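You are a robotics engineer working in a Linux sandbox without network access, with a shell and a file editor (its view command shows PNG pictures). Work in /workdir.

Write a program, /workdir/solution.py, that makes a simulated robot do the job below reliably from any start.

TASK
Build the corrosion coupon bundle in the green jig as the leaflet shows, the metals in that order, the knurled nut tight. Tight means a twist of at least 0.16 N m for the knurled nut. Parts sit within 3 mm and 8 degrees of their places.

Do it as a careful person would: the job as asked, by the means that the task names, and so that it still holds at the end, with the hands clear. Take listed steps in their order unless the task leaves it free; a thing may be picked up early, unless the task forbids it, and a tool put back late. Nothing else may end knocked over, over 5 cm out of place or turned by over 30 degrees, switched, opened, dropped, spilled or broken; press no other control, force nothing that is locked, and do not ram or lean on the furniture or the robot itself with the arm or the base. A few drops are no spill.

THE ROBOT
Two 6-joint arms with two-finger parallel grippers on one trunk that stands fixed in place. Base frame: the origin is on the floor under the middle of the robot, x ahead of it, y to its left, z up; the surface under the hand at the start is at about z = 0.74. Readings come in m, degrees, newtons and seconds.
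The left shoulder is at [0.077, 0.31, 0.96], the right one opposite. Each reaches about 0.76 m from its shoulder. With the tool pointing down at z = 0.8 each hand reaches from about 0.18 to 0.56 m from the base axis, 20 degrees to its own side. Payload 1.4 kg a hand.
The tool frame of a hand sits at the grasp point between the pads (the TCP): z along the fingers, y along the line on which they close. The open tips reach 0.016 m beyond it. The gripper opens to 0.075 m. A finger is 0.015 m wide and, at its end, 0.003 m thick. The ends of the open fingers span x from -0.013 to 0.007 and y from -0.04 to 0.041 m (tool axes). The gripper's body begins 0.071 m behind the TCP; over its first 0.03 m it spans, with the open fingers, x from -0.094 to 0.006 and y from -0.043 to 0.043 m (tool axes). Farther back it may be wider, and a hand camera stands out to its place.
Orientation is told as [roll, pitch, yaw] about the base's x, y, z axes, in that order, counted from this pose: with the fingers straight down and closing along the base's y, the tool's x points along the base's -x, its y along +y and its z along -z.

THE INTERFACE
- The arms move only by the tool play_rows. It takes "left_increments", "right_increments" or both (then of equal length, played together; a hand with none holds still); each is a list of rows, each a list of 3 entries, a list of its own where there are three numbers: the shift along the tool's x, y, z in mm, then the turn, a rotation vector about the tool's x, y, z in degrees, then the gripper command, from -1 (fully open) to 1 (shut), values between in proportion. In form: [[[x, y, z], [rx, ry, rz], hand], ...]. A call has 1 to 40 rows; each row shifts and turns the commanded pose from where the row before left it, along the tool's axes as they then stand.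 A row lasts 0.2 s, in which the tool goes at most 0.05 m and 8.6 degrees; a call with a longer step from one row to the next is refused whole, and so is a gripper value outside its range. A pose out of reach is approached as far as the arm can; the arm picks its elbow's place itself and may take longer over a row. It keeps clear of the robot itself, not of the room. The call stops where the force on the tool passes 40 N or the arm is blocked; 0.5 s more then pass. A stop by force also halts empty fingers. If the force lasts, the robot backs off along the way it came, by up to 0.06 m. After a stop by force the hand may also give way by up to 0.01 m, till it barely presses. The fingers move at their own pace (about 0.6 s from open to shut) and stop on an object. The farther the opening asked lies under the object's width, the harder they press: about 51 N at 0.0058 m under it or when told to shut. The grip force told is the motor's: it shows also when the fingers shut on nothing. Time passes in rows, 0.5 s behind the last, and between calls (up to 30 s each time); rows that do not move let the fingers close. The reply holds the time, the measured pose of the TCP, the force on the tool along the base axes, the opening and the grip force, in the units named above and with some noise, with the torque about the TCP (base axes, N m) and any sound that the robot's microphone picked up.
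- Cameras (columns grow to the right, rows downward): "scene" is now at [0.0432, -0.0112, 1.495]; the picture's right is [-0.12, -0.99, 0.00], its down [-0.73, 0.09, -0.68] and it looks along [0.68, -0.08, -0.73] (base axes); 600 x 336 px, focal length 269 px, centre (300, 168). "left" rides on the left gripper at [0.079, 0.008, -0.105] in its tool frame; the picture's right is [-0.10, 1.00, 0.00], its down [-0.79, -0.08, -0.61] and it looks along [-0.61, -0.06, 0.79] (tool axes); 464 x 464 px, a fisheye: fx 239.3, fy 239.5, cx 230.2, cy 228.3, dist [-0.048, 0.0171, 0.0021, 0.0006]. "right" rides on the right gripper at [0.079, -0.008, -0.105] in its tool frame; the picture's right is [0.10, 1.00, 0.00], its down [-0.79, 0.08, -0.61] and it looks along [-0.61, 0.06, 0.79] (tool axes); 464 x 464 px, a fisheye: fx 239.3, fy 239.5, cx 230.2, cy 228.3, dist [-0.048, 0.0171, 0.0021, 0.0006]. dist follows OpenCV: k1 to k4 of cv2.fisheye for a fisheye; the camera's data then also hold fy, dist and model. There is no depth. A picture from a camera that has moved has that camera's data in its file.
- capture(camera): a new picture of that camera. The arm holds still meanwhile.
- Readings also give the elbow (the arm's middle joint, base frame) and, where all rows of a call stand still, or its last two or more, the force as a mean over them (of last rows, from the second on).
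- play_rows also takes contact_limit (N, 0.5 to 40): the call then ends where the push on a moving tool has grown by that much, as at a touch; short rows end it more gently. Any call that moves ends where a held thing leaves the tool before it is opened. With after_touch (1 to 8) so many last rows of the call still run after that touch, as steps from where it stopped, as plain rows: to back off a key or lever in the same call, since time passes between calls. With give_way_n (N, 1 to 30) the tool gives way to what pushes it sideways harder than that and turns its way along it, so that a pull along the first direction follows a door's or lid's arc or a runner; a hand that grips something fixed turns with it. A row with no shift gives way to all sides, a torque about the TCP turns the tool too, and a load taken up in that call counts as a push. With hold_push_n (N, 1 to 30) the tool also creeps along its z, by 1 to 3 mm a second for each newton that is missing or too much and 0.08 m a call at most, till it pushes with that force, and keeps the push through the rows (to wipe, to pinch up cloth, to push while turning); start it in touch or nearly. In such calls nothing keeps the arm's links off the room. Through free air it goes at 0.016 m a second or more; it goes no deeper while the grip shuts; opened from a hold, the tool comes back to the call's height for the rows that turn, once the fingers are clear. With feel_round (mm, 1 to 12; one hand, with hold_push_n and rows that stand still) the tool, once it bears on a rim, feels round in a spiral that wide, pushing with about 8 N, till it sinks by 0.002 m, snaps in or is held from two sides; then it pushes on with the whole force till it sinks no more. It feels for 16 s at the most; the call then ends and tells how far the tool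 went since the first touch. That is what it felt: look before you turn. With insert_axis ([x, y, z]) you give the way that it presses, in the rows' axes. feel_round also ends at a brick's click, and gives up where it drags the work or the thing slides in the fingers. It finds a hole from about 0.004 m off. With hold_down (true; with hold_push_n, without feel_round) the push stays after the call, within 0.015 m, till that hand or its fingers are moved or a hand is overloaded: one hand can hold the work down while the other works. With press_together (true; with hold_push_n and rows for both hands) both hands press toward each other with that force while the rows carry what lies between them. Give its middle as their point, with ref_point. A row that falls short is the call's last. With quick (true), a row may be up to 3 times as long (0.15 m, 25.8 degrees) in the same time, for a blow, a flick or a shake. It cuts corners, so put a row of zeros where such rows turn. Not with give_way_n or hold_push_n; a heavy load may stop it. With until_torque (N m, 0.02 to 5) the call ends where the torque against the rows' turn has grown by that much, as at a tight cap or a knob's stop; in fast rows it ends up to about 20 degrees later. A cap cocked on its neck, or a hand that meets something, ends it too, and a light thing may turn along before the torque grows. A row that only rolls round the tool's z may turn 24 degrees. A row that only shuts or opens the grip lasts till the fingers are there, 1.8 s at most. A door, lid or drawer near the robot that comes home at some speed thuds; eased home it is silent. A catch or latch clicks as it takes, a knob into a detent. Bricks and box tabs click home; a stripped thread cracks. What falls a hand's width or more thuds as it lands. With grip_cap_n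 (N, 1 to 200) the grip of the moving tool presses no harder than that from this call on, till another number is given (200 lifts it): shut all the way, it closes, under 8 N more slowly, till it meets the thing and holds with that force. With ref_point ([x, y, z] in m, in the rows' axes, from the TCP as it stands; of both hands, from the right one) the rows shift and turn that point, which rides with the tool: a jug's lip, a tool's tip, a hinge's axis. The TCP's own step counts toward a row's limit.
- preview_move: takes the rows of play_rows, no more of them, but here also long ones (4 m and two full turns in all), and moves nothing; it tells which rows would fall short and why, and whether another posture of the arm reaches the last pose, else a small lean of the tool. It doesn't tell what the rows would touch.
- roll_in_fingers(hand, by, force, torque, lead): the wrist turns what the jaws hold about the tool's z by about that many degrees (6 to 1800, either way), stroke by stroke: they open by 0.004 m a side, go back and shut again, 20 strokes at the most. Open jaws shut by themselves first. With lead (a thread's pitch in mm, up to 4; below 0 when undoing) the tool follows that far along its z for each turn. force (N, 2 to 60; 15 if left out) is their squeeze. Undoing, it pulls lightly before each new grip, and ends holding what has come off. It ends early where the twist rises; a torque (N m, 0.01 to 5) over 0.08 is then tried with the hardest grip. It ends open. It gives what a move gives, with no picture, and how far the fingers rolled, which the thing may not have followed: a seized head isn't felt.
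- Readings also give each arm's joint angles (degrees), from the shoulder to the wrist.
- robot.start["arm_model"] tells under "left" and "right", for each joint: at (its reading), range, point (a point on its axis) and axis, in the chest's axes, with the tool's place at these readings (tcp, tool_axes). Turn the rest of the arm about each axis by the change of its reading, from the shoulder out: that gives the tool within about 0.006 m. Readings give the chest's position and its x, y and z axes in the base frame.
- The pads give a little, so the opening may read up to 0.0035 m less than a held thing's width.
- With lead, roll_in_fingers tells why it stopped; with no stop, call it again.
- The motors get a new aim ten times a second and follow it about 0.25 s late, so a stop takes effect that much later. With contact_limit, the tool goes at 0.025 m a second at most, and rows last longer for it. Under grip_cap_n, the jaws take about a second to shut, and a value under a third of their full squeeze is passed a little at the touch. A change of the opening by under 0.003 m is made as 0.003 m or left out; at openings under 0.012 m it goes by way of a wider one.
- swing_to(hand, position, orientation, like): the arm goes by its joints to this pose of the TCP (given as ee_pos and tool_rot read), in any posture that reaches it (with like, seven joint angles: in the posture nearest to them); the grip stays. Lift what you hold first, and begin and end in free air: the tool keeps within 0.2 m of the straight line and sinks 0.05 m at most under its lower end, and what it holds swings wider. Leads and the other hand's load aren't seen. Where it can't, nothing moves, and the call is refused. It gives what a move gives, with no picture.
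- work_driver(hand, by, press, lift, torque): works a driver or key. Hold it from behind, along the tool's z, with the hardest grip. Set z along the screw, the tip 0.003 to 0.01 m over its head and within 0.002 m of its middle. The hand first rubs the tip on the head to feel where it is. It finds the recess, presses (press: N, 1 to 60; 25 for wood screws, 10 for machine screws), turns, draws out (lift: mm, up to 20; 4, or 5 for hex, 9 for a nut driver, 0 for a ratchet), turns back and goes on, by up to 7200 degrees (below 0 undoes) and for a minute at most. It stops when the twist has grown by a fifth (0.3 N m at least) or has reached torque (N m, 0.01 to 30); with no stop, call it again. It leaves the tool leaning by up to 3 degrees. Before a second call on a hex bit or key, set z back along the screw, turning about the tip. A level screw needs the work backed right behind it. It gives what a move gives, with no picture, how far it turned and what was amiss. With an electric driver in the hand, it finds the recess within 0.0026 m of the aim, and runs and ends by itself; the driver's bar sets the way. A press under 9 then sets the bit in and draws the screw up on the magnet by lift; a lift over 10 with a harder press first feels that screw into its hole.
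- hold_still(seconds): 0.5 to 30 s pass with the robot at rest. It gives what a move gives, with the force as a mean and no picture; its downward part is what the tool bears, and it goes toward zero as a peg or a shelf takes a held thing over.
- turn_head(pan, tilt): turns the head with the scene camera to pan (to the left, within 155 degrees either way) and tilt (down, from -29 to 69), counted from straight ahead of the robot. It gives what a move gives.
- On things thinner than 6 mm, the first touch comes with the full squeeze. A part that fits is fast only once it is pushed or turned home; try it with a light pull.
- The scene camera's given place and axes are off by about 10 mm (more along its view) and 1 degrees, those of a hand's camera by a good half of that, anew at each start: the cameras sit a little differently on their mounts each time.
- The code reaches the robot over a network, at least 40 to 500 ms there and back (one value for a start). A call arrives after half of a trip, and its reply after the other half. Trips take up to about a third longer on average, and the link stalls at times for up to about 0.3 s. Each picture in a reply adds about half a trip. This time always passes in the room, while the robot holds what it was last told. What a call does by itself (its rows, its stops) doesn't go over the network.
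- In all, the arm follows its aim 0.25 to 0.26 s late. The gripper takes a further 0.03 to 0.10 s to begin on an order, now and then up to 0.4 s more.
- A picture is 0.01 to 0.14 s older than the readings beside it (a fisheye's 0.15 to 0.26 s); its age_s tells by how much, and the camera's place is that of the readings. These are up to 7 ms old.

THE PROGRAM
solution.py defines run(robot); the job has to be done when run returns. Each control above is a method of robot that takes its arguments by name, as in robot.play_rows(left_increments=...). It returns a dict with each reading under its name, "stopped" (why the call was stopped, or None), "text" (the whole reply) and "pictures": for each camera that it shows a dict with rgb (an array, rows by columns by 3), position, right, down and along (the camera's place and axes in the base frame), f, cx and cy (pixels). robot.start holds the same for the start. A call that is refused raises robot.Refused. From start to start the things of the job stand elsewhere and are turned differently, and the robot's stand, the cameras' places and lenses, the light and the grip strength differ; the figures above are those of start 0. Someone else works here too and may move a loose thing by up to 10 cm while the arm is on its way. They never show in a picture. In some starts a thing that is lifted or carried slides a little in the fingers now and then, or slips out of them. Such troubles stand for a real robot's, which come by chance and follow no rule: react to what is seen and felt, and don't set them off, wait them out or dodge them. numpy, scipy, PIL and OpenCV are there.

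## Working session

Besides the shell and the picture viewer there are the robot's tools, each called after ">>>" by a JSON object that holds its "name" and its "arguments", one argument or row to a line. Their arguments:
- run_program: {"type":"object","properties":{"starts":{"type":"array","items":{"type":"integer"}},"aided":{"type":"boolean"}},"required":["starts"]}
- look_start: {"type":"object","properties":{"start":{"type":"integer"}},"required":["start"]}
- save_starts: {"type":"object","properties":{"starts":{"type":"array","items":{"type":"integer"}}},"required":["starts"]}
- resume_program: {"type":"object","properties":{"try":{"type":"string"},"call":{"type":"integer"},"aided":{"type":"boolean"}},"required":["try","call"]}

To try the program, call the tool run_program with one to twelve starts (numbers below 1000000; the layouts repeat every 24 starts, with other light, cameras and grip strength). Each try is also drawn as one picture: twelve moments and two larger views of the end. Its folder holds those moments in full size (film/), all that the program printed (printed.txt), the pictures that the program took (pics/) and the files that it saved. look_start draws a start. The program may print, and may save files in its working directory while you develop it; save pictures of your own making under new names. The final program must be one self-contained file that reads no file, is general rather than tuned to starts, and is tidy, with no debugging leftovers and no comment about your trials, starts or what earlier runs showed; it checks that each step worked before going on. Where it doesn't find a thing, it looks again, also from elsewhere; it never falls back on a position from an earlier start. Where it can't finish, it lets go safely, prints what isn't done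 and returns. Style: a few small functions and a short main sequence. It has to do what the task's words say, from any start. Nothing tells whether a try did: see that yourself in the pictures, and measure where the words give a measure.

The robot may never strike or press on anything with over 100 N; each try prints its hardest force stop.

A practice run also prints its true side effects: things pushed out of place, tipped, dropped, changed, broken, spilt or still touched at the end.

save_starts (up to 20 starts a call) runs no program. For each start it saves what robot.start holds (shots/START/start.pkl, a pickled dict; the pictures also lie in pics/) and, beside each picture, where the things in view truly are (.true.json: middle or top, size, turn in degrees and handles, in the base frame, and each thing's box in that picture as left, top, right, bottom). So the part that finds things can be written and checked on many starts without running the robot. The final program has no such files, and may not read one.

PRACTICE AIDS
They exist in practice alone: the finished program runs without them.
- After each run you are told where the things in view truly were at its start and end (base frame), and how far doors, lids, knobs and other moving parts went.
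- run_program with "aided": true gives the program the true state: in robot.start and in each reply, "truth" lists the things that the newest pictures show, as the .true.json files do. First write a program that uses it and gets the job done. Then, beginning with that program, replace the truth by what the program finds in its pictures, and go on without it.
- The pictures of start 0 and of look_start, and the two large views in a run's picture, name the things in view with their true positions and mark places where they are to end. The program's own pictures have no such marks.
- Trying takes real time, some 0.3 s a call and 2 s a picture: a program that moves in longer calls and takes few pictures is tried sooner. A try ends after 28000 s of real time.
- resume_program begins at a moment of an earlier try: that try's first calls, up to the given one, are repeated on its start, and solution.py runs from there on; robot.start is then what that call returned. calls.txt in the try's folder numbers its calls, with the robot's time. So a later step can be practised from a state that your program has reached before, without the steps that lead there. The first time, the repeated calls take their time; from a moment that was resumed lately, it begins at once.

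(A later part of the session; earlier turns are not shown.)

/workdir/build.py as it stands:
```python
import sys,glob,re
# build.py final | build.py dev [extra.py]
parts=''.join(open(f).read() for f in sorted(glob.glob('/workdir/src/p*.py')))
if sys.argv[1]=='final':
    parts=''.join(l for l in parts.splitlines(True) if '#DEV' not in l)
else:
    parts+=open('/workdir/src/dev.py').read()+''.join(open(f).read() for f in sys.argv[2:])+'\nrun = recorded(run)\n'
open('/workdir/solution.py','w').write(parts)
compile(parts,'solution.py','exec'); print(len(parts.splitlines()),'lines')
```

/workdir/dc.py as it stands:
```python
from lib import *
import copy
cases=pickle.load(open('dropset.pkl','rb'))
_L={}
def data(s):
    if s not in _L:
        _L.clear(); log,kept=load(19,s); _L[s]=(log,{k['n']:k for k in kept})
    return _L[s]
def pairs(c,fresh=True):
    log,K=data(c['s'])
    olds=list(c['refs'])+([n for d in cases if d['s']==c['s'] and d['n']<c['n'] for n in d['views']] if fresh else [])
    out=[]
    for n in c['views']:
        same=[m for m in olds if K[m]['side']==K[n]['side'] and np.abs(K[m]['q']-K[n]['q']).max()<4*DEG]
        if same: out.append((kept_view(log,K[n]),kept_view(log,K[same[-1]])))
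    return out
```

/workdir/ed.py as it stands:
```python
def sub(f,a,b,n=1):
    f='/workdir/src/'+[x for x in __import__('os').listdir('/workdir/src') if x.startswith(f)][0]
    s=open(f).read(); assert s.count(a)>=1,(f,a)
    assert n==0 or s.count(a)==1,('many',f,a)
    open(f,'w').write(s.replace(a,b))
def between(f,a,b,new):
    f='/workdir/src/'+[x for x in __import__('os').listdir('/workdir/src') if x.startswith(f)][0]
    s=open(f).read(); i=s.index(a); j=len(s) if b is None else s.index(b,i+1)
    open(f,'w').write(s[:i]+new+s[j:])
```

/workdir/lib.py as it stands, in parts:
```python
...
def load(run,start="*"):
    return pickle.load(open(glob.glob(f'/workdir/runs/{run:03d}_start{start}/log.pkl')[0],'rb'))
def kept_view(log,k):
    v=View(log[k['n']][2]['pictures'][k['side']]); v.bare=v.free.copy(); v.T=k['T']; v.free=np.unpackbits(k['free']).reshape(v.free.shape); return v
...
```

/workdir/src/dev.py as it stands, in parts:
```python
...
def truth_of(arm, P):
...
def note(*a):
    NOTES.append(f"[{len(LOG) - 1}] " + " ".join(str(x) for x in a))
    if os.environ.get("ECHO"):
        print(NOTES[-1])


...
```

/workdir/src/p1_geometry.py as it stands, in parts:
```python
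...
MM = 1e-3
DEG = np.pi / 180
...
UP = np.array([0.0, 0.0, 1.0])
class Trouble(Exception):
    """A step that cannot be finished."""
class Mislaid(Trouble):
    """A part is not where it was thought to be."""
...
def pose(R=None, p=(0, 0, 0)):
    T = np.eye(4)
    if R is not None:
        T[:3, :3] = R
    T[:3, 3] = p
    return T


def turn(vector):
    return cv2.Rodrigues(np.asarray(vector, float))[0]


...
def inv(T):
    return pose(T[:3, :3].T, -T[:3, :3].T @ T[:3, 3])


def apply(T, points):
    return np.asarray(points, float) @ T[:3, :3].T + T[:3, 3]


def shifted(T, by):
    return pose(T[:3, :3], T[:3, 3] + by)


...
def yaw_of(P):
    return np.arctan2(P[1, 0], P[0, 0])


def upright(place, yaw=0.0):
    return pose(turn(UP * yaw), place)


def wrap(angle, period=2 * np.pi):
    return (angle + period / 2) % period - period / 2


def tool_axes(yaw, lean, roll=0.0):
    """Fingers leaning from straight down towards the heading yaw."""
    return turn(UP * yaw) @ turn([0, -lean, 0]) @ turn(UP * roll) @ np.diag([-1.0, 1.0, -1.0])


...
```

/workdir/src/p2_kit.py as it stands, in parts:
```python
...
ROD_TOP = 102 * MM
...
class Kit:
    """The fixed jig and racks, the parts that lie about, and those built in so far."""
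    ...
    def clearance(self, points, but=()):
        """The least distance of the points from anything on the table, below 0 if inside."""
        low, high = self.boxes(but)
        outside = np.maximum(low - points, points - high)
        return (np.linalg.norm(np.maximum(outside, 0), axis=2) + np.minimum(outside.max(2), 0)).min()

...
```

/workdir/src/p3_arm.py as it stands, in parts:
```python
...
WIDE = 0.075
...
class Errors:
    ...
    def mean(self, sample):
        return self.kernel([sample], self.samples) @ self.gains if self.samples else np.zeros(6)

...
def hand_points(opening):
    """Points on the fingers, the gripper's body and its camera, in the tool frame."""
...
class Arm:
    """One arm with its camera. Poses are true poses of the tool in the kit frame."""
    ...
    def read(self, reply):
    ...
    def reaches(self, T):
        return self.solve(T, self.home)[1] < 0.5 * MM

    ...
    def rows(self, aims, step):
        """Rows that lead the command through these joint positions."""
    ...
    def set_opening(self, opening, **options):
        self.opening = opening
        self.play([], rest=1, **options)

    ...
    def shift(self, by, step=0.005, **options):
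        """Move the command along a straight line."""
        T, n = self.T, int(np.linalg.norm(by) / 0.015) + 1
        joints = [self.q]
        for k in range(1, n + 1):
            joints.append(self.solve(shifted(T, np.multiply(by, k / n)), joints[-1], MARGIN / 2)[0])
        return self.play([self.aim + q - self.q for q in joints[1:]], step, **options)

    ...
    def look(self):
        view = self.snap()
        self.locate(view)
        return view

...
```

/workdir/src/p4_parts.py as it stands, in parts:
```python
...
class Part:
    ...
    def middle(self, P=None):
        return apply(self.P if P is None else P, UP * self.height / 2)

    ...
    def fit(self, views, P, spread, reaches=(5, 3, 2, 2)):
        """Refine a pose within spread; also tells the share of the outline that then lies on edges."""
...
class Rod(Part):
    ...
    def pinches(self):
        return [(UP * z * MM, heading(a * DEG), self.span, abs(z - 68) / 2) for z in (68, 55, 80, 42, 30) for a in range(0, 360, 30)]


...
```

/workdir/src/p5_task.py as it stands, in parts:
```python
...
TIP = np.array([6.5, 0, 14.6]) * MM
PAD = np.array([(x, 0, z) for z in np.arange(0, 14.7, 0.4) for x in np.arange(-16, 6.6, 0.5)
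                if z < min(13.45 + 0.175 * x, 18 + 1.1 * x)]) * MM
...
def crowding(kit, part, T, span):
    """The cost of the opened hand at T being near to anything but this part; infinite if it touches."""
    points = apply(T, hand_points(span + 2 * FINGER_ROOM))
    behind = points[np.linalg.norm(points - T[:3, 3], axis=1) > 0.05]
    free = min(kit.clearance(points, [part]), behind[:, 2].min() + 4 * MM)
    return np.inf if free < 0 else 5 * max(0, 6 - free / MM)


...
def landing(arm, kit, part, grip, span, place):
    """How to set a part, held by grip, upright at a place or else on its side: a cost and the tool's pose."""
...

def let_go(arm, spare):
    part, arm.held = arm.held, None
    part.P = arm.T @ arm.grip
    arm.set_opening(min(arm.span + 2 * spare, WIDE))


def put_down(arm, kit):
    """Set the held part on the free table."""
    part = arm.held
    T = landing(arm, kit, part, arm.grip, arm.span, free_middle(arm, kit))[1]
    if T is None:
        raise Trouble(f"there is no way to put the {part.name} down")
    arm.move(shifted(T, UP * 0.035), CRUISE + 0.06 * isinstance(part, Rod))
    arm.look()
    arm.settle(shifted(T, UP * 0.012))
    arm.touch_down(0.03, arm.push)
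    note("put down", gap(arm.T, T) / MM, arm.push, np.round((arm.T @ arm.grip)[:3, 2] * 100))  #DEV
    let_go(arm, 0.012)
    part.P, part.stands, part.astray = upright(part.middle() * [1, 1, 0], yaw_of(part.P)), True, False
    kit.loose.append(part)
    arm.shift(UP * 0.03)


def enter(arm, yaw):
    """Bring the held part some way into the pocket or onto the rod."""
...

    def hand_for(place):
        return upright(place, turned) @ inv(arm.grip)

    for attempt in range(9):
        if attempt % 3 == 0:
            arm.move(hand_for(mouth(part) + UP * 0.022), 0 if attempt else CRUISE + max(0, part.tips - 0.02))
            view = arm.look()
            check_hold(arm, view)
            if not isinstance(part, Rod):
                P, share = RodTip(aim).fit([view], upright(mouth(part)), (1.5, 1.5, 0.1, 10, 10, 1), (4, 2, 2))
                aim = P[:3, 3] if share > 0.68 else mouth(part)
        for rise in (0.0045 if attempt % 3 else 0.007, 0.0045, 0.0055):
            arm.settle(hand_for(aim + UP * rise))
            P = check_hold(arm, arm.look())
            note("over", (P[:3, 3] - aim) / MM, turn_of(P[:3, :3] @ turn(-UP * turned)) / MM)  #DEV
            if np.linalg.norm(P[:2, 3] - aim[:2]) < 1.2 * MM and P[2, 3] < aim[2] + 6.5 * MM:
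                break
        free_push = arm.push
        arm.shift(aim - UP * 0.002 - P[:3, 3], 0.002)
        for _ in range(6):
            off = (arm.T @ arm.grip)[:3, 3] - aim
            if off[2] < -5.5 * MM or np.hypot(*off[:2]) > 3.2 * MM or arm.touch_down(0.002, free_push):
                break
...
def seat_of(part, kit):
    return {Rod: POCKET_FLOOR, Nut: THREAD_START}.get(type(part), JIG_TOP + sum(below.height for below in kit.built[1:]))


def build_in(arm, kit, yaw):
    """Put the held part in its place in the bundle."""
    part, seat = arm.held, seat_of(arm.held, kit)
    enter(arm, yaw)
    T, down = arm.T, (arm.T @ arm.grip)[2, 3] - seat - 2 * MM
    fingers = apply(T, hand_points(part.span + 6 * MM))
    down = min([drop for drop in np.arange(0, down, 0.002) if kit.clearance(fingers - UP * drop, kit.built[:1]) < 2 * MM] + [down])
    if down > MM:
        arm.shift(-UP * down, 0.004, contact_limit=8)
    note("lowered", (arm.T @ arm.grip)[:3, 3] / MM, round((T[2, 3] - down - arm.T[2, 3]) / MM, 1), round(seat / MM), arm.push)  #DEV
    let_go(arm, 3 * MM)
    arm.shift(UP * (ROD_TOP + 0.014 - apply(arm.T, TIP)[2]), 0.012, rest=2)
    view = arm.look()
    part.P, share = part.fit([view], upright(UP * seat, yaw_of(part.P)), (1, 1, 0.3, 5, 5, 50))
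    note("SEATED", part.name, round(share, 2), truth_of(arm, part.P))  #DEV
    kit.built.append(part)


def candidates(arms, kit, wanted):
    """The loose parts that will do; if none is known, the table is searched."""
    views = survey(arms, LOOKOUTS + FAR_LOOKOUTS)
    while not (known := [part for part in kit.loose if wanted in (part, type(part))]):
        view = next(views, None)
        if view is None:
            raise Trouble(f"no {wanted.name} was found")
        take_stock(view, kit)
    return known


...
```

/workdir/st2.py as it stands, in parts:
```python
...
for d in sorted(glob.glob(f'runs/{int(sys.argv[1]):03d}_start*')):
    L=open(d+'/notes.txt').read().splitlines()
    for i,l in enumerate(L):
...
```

```bash
cd /workdir && python - <<'EOF'
from ed import *
sub('p4_','for z in (68, 55, 80, 42, 30) for a in range(0, 360, 30)]','for z in (68, 53, 82, 38, 24) for a in range(0, 360, 12)]')
EOF
export OMP_NUM_THREADS=1; time timeout 570 python tp.py rod
```

```text
tie ro [-130.    0.    5.] t93 y0 r c203 lean 6 yaw -0 roll 0 span 6 L -> c200 lean 9 yaw -0 34s
tie ro [-130.   -0.    5.] t93 y30 l c29 lean 27 yaw -150 roll 0 span 6 L -> c0 lean -66 yaw -135 6s
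tie ro [-130.   -0.    5.] t93 y60 l c24 lean 24 yaw -120 roll 0 span 6 L -> c0 lean -69 yaw -135 4s
tie ro [-130.   -0.    5.] t93 y90 l c21 lean 24 yaw -90 roll 0 span 6 L -> c0 lean -69 yaw -135 2s
tie ro [-130.   -0.    5.] t93 y120 l c19 lean 24 yaw -60 roll 0 span 6 L -> c0 lean -69 yaw -135 2s
tie ro [-130.   -0.    5.] t93 y150 l c23 lean 27 yaw -30 roll 0 span 6 L -> c0 lean -66 yaw -135 3s
tie ro [-130.   -0.    5.] t93 y180 l c25 lean 27 yaw -0 roll 0 span 6 L -> c0 lean -66 yaw -135 4s
tie ro [-130.    0.    5.] t93 y-150 l c25 lean 24 yaw 30 roll 0 span 6 L -> c0 lean -69 yaw -135 5s
tie ro [-130.    0.    5.] t93 y-120 r c41 lean 45 yaw 60 roll 0 span 6 L -> c0 lean -48 yaw -45 15s
tie ro [-130.    0.    5.] t93 y-90 r c38 lean -21 yaw -90 roll 0 span 6 L -> c0 lean 72 yaw -0 10s
tie ro [-130.    0.    5.] t93 y-60 r c35 lean -21 yaw -60 roll 0 span 6 L -> c0 lean 72 yaw -0 10s
tie ro [-130.    0.    5.] t93 y-30 r c44 lean -21 yaw -30 roll 0 span 6 L -> c0 lean 72 yaw -0 13s
tie ro [110. -40.   5.] t93 y0 r c246 lean 18 yaw -1 roll 12 span 6 L -> c200 lean 21 yaw -0 23s
tie ro [110. -40.   5.] t93 y30 r c225 lean 30 yaw 30 roll 0 span 6 L -> c200 lean 33 yaw -0 28s
tie ro [110. -40.   5.] t93 y60 r c231 lean 33 yaw 60 roll 0 span 6 L -> c200 lean 36 yaw -0 33s
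tie ro [110. -40.   5.] t93 y90 r c230 lean 6 yaw -89 roll 12 span 6 L -> c200 lean 3 yaw -0 39s
tie ro [110. -40.   5.] t93 y120 r c82 lean 39 yaw -59 roll 12 span 6 L -> c0 lean -54 yaw -45 28s
tie ro [110. -40.   5.] t93 y150 r c54 lean 36 yaw -30 roll 0 span 6 L -> c0 lean -57 yaw 135 11s
tie ro [110. -40.   5.] t93 y180 r c149 lean 36 yaw -0 roll 0 span 6 L -> c0 lean -57 yaw -45 27s
tie ro [110. -40.   5.] t93 y-150 r c56 lean 36 yaw 31 roll 12 span 6 L -> c0 lean -57 yaw -45 14s
tie ro [110. -40.   5.] t93 y-120 r c34 lean 36 yaw 60 roll 0 span 6 L -> c0 lean -57 yaw -45 4s
tie ro [110. -40.   5.] t93 y-90 r c60 lean 36 yaw 89 roll -12 span 6 L -> c0 lean -57 yaw -45 18s
tie ro [110. -40.   5.] t93 y-60 r c237 lean 12 yaw -61 roll 12 span 6 L -> c200 lean 15 yaw -0 30s
tie ro [110. -40.   5.] t93 y-30 r c240 lean 21 yaw -30 roll 0 span 6 L -> c200 lean 24 yaw -0 23s
tie ro [-110. -130.    5.] t93 y0 r c202 lean 6 yaw -0 roll 0 span 6 L -> c200 lean 9 yaw -0 38s
tie ro [-110. -130.    5.] t93 y30 r c200 lean 6 yaw 30 roll 0 span 6 L -> c200 lean 9 yaw -0 46s
tie ro [-110. -130.    5.] t93 y60 l c52 lean -21 yaw 60 roll 0 span 6 L -> c0 lean 72 yaw -0 18s
tie ro [-110. -130.    5.] t93 y90 l c30 lean 33 yaw -90 roll 0 span 6 L -> c0 lean -60 yaw -135 5s
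tie ro [-110. -130.    5.] t93 y120 l c25 lean 30 yaw -60 roll 0 span 6 L -> c0 lean -63 yaw 45 4s
tie ro [-110. -130.    5.] t93 y150 l c29 lean 33 yaw -30 roll 0 span 6 L -> c0 lean -60 yaw -135 5s
tie ro [-110. -130.    5.] t93 y180 l c31 lean 33 yaw -0 roll 0 span 6 L -> c0 lean -60 yaw -135 7s
tie ro [-110. -130.    5.] t93 y-150 r c33 lean 39 yaw 30 roll 0 span 6 L -> c0 lean -54 yaw -45 10s
tie ro [-110. -130.    5.] t93 y-120 r c26 lean 30 yaw 60 roll 0 span 6 L -> c0 lean -63 yaw -45 4s
tie ro [-110. -130.    5.] t93 y-90 r c37 lean -21 yaw -90 roll 0 span 6 L -> c0 lean 72 yaw -0 9s
tie ro [-110. -130.    5.] t93 y-60 r c31 lean 30 yaw 120 roll 0 span 6 L -> c0 lean -63 yaw -45 7s
tie ro [-110. -130.    5.] t93 y-30 r c33 lean -21 yaw -30 roll 0 span 6 L -> c0 lean 72 yaw -0 5s
tie ro [110. -90.   5.] t93 y0 r c238 lean 42 yaw -0 roll 0 span 6 L -> c200 lean 45 yaw -0 22s
tie ro [110. -90.   5.] t93 y30 r c237 lean 39 yaw 30 roll 0 span 6 L -> c200 lean 42 yaw -0 21s
tie ro [110. -90.   5.] t93 y60 r c251 lean 39 yaw 60 roll 0 span 6 L -> c200 lean 42 yaw -0 26s
tie ro [110. -90.   5.] t93 y90 l c65 lean 42 yaw -89 roll 12 span 6 L -> c0 lean -51 yaw 45 14s
tie ro [110. -90.   5.] t93 y120 l c35 lean 39 yaw -60 roll 0 span 6 L -> c0 lean -54 yaw 45 4s
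tie ro [110. -90.   5.] t93 y150 l c27 lean 33 yaw -30 roll 0 span 6 L -> c0 lean -60 yaw -135 2s
tie ro [110. -90.   5.] t93 y180 l c41 lean 39 yaw -0 roll 0 span 6 L -> c0 lean -54 yaw 45 4s
tie ro [110. -90.   5.] t93 y-150 r c39 lean 39 yaw 30 roll 0 span 6 L -> c0 lean -54 yaw -45 4s
tie ro [110. -90.   5.] t93 y-120 r c42 lean 39 yaw 60 roll 0 span 6 L -> c0 lean -54 yaw -45 5s
tie ro [110. -90.   5.] t93 y-90 r c62 lean 39 yaw 89 roll -12 span 6 L -> c0 lean -54 yaw -45 14s
tie ro [110. -90.   5.] t93 y-60 l c257 lean 39 yaw -60 roll 0 span 6 L -> c200 lean 42 yaw -0 27s
tie ro [110. -90.   5.] t93 y-30 l c249 lean 33 yaw -30 roll 0 span 6 L -> c200 lean 36 yaw -0 22s
real	6m1.484s
user	11m29.303s
sys	0m23.495s
```

```bash
cd /workdir && python - <<'EOF'
from ed import *
between('p5','def landing','def plan_to_middle','''def landing(arm, kit, part, grip, span, place):
    """How to set a part, held by grip, upright at a place or else on its side: a cost and the tool's pose.

    A plate's length, and the axis of a part on its side, are to lie across the robot's way.
    """
    for tilt, slack in ((0, part.steady), (-np.pi / 2, 15 * DEG), (np.pi / 2, 15 * DEG)):
        wanted = wrap(np.arctan2(-grip[0, 2], -grip[2, 2]) + tilt, np.pi if part.two_sided else 2 * np.pi)
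        leans = [np.clip(wanted, -most, most) for most in np.array([66, 54, 42, 30, 18]) * DEG]
        yaws = [-90, 90] if tilt or isinstance(part, Plate) and span < part.span else [0]
        yaws += [] if tilt or isinstance(part, Plate) else [-45, 45, -90, 90, -135, 135]
        for lean, yaw in product((lean for lean in dict.fromkeys(leans) if abs(lean - wanted) < slack), yaws):
            T = pose(tool_axes(yaw * DEG, lean))
            hull = apply(T @ grip, part.hull())
            T[:3, 3] = place - [*hull[:, :2].mean(0), min(hull[:, 2].min(), apply(T, PAD)[:, 2].min())]
            if arm.reaches(T) and arm.reaches(shifted(T, UP * 0.03)) and crowding(kit, part, T, span) < 20:
                return (0.5 * abs(lean - wanted) + 1.5 * max(0, abs(lean) - 51 * DEG)) / DEG + 120 * bool(tilt), T
    return np.inf, None


''')
EOF
cat > seat.py <<'EOF'
from lib import *
import re
seq=[Rod,Plate]+[Spacer,Plate]*6+[Nut]
res={}
for d in sorted(glob.glob('runs/018_*')+glob.glob('runs/020_*')):
    log,kept=pickle.load(open(d+'/log.pkl','rb')); K={k['n']:k for k in kept}
    S=[(int(l[1:l.index(']')]),l) for l in open(d+'/notes.txt') if 'SEATED' in l]
    kit=Kit()
    for i,(n,l) in enumerate(S):
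        v=kept_view(log,K[n]); part=seq[i]((0,0,0),0,'x'); z=seat_of(part,kit)
        def sh(p,z):
            return p.fit([v],upright(UP*z),(1,1,0.3,5,5,50) if not isinstance(p,Ring) else (1,1,0.3,5,5,1))[1]
        pos=sh(part,z); kit.built.append(part)
        name=l.split('SEATED ')[1].split()[0]
        res.setdefault(('pos',name),[]).append(pos)
        if i<14:
            nx=seq[i+1]((0,0,0),0,'x'); res.setdefault(('neg',type(nx).__name__),[]).append(sh(nx,seat_of(nx,kit)))
for k,v in sorted(res.items()): print(k,len(v),np.round(np.percentile(v,[0,5,25,50,75,95,100])*100))
EOF
export OMP_NUM_THREADS=1; python seat.py; cat st2.py | head -30
```

```text
('neg', 'Nut') 8 [11. 11. 11. 18. 20. 23. 24.]
('neg', 'Plate') 83 [17. 20. 27. 32. 39. 44. 47.]
('neg', 'Spacer') 69 [15. 22. 29. 33. 41. 47. 48.]
('pos', 'aluminium') 9 [55. 57. 66. 68. 73. 84. 85.]
('pos', 'brass') 11 [59. 61. 64. 70. 74. 77. 78.]
('pos', 'copper') 13 [54. 58. 62. 65. 69. 70. 71.]
('pos', 'end') 23 [61. 63. 71. 76. 83. 86. 87.]
('pos', 'iron') 9 [53. 53. 55. 66. 83. 87. 88.]
('pos', 'knurled') 8 [82. 82. 83. 87. 88. 91. 92.]
('pos', 'lead') 12 [39. 46. 59. 62. 70. 78. 82.]
('pos', 'spacer') 68 [61. 66. 70. 76. 79. 85. 94.]
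('pos', 'tie') 15 [71. 72. 80. 87. 89. 91. 94.]
from lib import *
import re,sys,collections
def vec(s): return np.array([float(x) for x in s.split()])
S=collections.defaultdict(list); O=collections.defaultdict(list)
for d in sorted(glob.glob(f'runs/{int(sys.argv[1]):03d}_start*')):
    L=open(d+'/notes.txt').read().splitlines()
    for i,l in enumerate(L):
        if ' PLAN ' in l:
            m=re.search(r'PLAN (.*?) \[(.*?)\] (\w+) \d+ \[(.*?)\]',l); name,place,side,ang=m[1],vec(m[2]),m[3],vec(m[4]); first=True; k=0; eg=None
        if ' hold ' in l and 'true-est' in l:
            err=vec(re.findall(r'\[(.*?)\]',l)[-1])
            if eg is None and ' PLAN ' in ''.join(L[max(0,i-25):i]): eg=err
        if ' over ' in l:
            over=vec(re.findall(r'\[(.*?)\]',l)[1]); O[min(k,2)].append(over); k+=1
            if first:
                first=False
                e=turn(-UP*ang[2]*DEG)@err; g=turn(-UP*ang[1]*DEG)@eg if eg is not None else e*np.nan
                kind=('plate' if 'plate' in name or 'coupon' in name else name)+(' table' if place[2]<8 else '')
                S[kind].append(np.r_[ang[0],e,g])
for k,v in S.items():
    v=np.array(v); print(k,len(v))
    for lo,hi in((0,13),(13,22),(22,40)):
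        s=v[(v[:,0]>lo)&(v[:,0]<=hi)]
        if len(s): print('  lean',lo,hi,len(s),'mean',np.nanmean(s[:,1:],0),'sd',np.nanstd(s[:,1:],0))
for k,v in O.items(): print('over',k,len(v),np.mean(v,0),np.std(v,0))
```

```bash
cd /workdir && sed -n '/PLAN iron/,/SEATED iron/p' runs/020_start0/notes.txt | grep -v -E "locate|fit iron" | cut -c1-150; sed -n '/PLAN brass/,/SEATED brass/p' runs/020_start0/notes.txt | grep -v -E "locate|fit brass" | cut -c1-150 | tail -32
```

```text
[256] PLAN iron coupon [  6. 177.  24.] left 39 [ 30. -90.   0.]
[261] hover [ 0.5 -1.1 -1.9 -7.7 -2.1  3.7]
[263] gripped 49.6 5.4 [  5.8 180.1  20.7] [  6.  175.6  23.8] 30
[264] hold 0.91 [ 1.6  0.  13.3] true-est iron  [0.2 0.7 0.3] tilt 0
[267] hold 0.91 [ 1.6  0.1 13.3] true-est iron  [-1.1 -0.7  0.3] tilt 0
[267] fit rod tip 0.96 [ 0.   0.2 -0.   4.8 -0.5  0. ]
[269] hold 0.93 [ 1.6  0.1 13.3] true-est iron  [-0.5  0.2  0.6] tilt 1
[269] over [-0.5 -1.4  3.9] [-6.5 -3.2  4.8]
[271] hold 0.89 [ 1.6  0.1 13.3] true-est iron  [-0.4 -0.2  0.2] tilt 1
[271] over [ 0.4 -0.   8.3] [-5.3 -2.5 -6.7]
[273] hold 0.89 [ 1.6  0.2 13.3] true-est iron  [-0.7  0.1 -0. ] tilt 1
[273] over [-0.3 -1.3  7.5] [-5.9 -6.4 -4.4]
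[276] entered 0 [ 0.2  0.2 -6.1] 1.5
[277] lowered [ 0.6  1.  68.5] -2.5 64 1.7
[280] SEATED iron coupon 0.87 true-est iron  [-0.6 -0.4  0.5] tilt 0
[189] PLAN brass coupon [  6. 351.  24.] left 40 [ 30. -90.   0.]
[194] hover [-2.4 -1.8 -2.4 -9.3  0.8  1.9]
[196] hover [-0.5 -0.  -1.2 -0.  -3.7  0.4]
[198] gripped 49.6 1.9 [  6.2 356.3  20.9] [  6.2 351.2  24.2] 30
[199] hold 0.98 [ 0.9 -0.  13.9] true-est brass [ 0.2 -1.  -0.1] tilt 0
[202] hold 0.75 [ 1.1 -0.  13.8] true-est brass [ 0.3 -0.4 -0.1] tilt 1
[202] fit rod tip 0.88 [ 0.2  0.2 -0.  -1.5  0.  -0. ]
[204] hold 0.8 [ 0.9 -0.  13.9] true-est brass [0.4 0.1 0.4] tilt 0
[204] over [-1.6 -0.2  7.1] [ 0.8 11.7 -2. ]
[206] hold 0.77 [ 0.9 -0.1 13.9] true-est brass [ 0.3  0.2 -0. ] tilt 1
[206] over [ 0.5 -0.3  0.5] [ 3.9 -9.2 -2.3]
[208] entered 0 [ 2.9 -1.5 -0.4] 5.4
[209] hold 0.78 [ 0.3 -0.1 14.7] true-est brass [-1.  -0.4  0.8] tilt 2
[209] BLOCKED [ 3.8 -1.8 -0.3]
[211] hold 0.77 [ 0.3 -0.1 14.7] true-est brass [-1.2  0.2  0.5] tilt 0
[211] over [-0.1  0.7  7. ] [ 5.2 -0.1 -1.1]
[213] hold 0.75 [ 0.4 -0.1 14.7] true-est brass [-0.5  0.2  0.3] tilt 0
[213] over [-0.7  0.6  0.2] [-1.   4.5 -0.5]
[216] entered 1 [ 4.2 -1.3 -1.4] 6.6
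[217] hold 0.8 [ 0.1 -0.1 15. ] true-est brass [-0.8 -0.2  1. ] tilt 2
[217] BLOCKED [ 4.6 -2.  -0.5]
[219] hold 0.78 [ 0.1 -0.1 15. ] true-est brass [-1.5 -0.6  0.5] tilt 0
[219] over [-1.7  1.5 -0. ] [0.8 6.9 3.3]
[221] hold 0.77 [ 0.1 -0.1 15. ] true-est brass [-1.4 -0.3  0.1] tilt 1
[221] over [ 0.1 -0.8  8.4] [-2.8 -2.2 -0.5]
[223] hold 0.7 [ 0.2 -0.1 15. ] true-est brass [-1.  -0.4  0.3] tilt 0
[223] over [-1.3  0.3  3.2] [ 2.7  0.9 -0.6]
[227] entered 2 [-1.   0.1 -7.9] 0.9
[228] lowered [ 1.8 -0.2 59.1] -4.0 53 1.9
[231] SEATED brass coupon 0.78 true-est brass [-0.6 -0.5  0.5] tilt 0
```

```bash
cd /workdir && python - <<'EOF'
from ed import *
between('p5','def let_go','def put_down','')
sub('p5','''    let_go(arm, 0.012)
    part.P, part.stands, part.astray = upright(part.middle() * [1, 1, 0], yaw_of(part.P)), True, False
    kit.loose.append(part)
''','''    P, arm.held = arm.T @ arm.grip, None
    part.P, part.stands, part.astray = upright(part.middle(P) * [1, 1, 0], yaw_of(P)), True, False
    kit.loose.append(part)
    arm.set_opening(min(arm.span + 0.024, WIDE))
''')
between('p5','def build_in','def candidates','''def build_in(arm, kit, yaw):
    """Put the held part in its place in the bundle and see that it is there."""
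    part, seat = arm.held, seat_of(arm.held, kit)
    enter(arm, yaw)
    P, arm.held = arm.T @ arm.grip, None
    down, fingers = P[2, 3] - seat - 2 * MM, apply(arm.T, hand_points(part.span + 6 * MM))
    down = min([drop for drop in np.arange(0, down, 0.002) if kit.clearance(fingers - UP * drop, kit.built[:1]) < 2 * MM] + [down])
    if down > MM:
        arm.shift(-UP * down, 0.004, contact_limit=8)
    note("lowered", (arm.T @ arm.grip)[:3, 3] / MM, round((P[2, 3] - down - (arm.T @ arm.grip)[2, 3]) / MM, 1), round(seat / MM), arm.push)  #DEV
    arm.set_opening(part.span + 6 * MM)
    arm.shift(UP * (ROD_TOP + 0.014 - apply(arm.T, TIP)[2]), 0.012, rest=2)
    part.P, share = part.fit([arm.look()], upright(UP * seat, yaw_of(P)), (1, 1, 0.3, 5, 5, 50))
    note("SEATED", part.name, round(share, 2), truth_of(arm, part.P))  #DEV
    if share < (0.33 if isinstance(part, Plate) else 0.5):
        raise Mislaid(f"the {part.name} is not in its seat")
    kit.built.append(part)


''')
sub('p5','''    def hand_for(place):
        return upright(place, turned) @ inv(arm.grip)

    for attempt in range(9):
        if attempt % 3 == 0:
''','''    def hand_for(place):
        return upright(place, turned + twist) @ inv(arm.grip)

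    for attempt in range(15):
        if attempt % 3 == 0:
            twist = (0, 9, -9, 20, -20)[attempt // 3] * DEG * isinstance(part, Rod)
''')
sub('p5','turn(-UP * turned))','turn(-UP * (turned + twist)))')
EOF
cat > inject.py <<'EOF'
DEV_NUT = False
_play, _fit_part = Arm.play, fit_part
INJ = dict(rnd=None, armed=False)


def play_with_drop(self, aims, step=0.035, rest=0, **options):
    if INJ["armed"] and self.held and step == 0.035 and len(aims) > 3:
        INJ["armed"] = False
        full = self.rows(aims, step)
        k = int(INJ["rnd"].integers(2, max(3, len(full) - 3)))
        full = full[:k + 2]
        self.read(self.robot.play_rows(**{self.side + "_increments": [r if i < k else [r[0], r[1], -1.0] for i, (_, r) in enumerate(full)]}))
        self.aim = self.q.copy() if self.reply["stopped"] else full[-1][0]
        note("INJECT", self.held.name, self.T[:3, 3] / MM)
        raise Mislaid("dropped")
    return _play(self, aims, step, rest, **options)


def fit_part(arms, kit, wanted):
    if INJ["rnd"] is None:
        INJ["rnd"] = np.random.default_rng(int(abs(arms[0].robot.start["left_ee_pos"][0]) * 1e4) + INJ_SEED)
    INJ["armed"] = INJ["rnd"].random() < (0.8 if wanted is Nut or isinstance(wanted, Rod) else 0.35)
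    try:
        _fit_part(arms, kit, wanted)
    except (Trouble, arms[0].robot.Refused) as t:
        note("FAILED", wanted.name, repr(t))
        if isinstance(wanted, Rod): raise Trouble("no rod")
        for a in arms:
            a.held = None
            a.set_opening(WIDE)
        kit.loose = [p for p in kit.loose if not p.astray or p.__setattr__("astray", False) is None]


Arm.play = play_with_drop
INJ_SEED = 0
EOF
python build.py dev inject.py
```

```text
1735 lines
```

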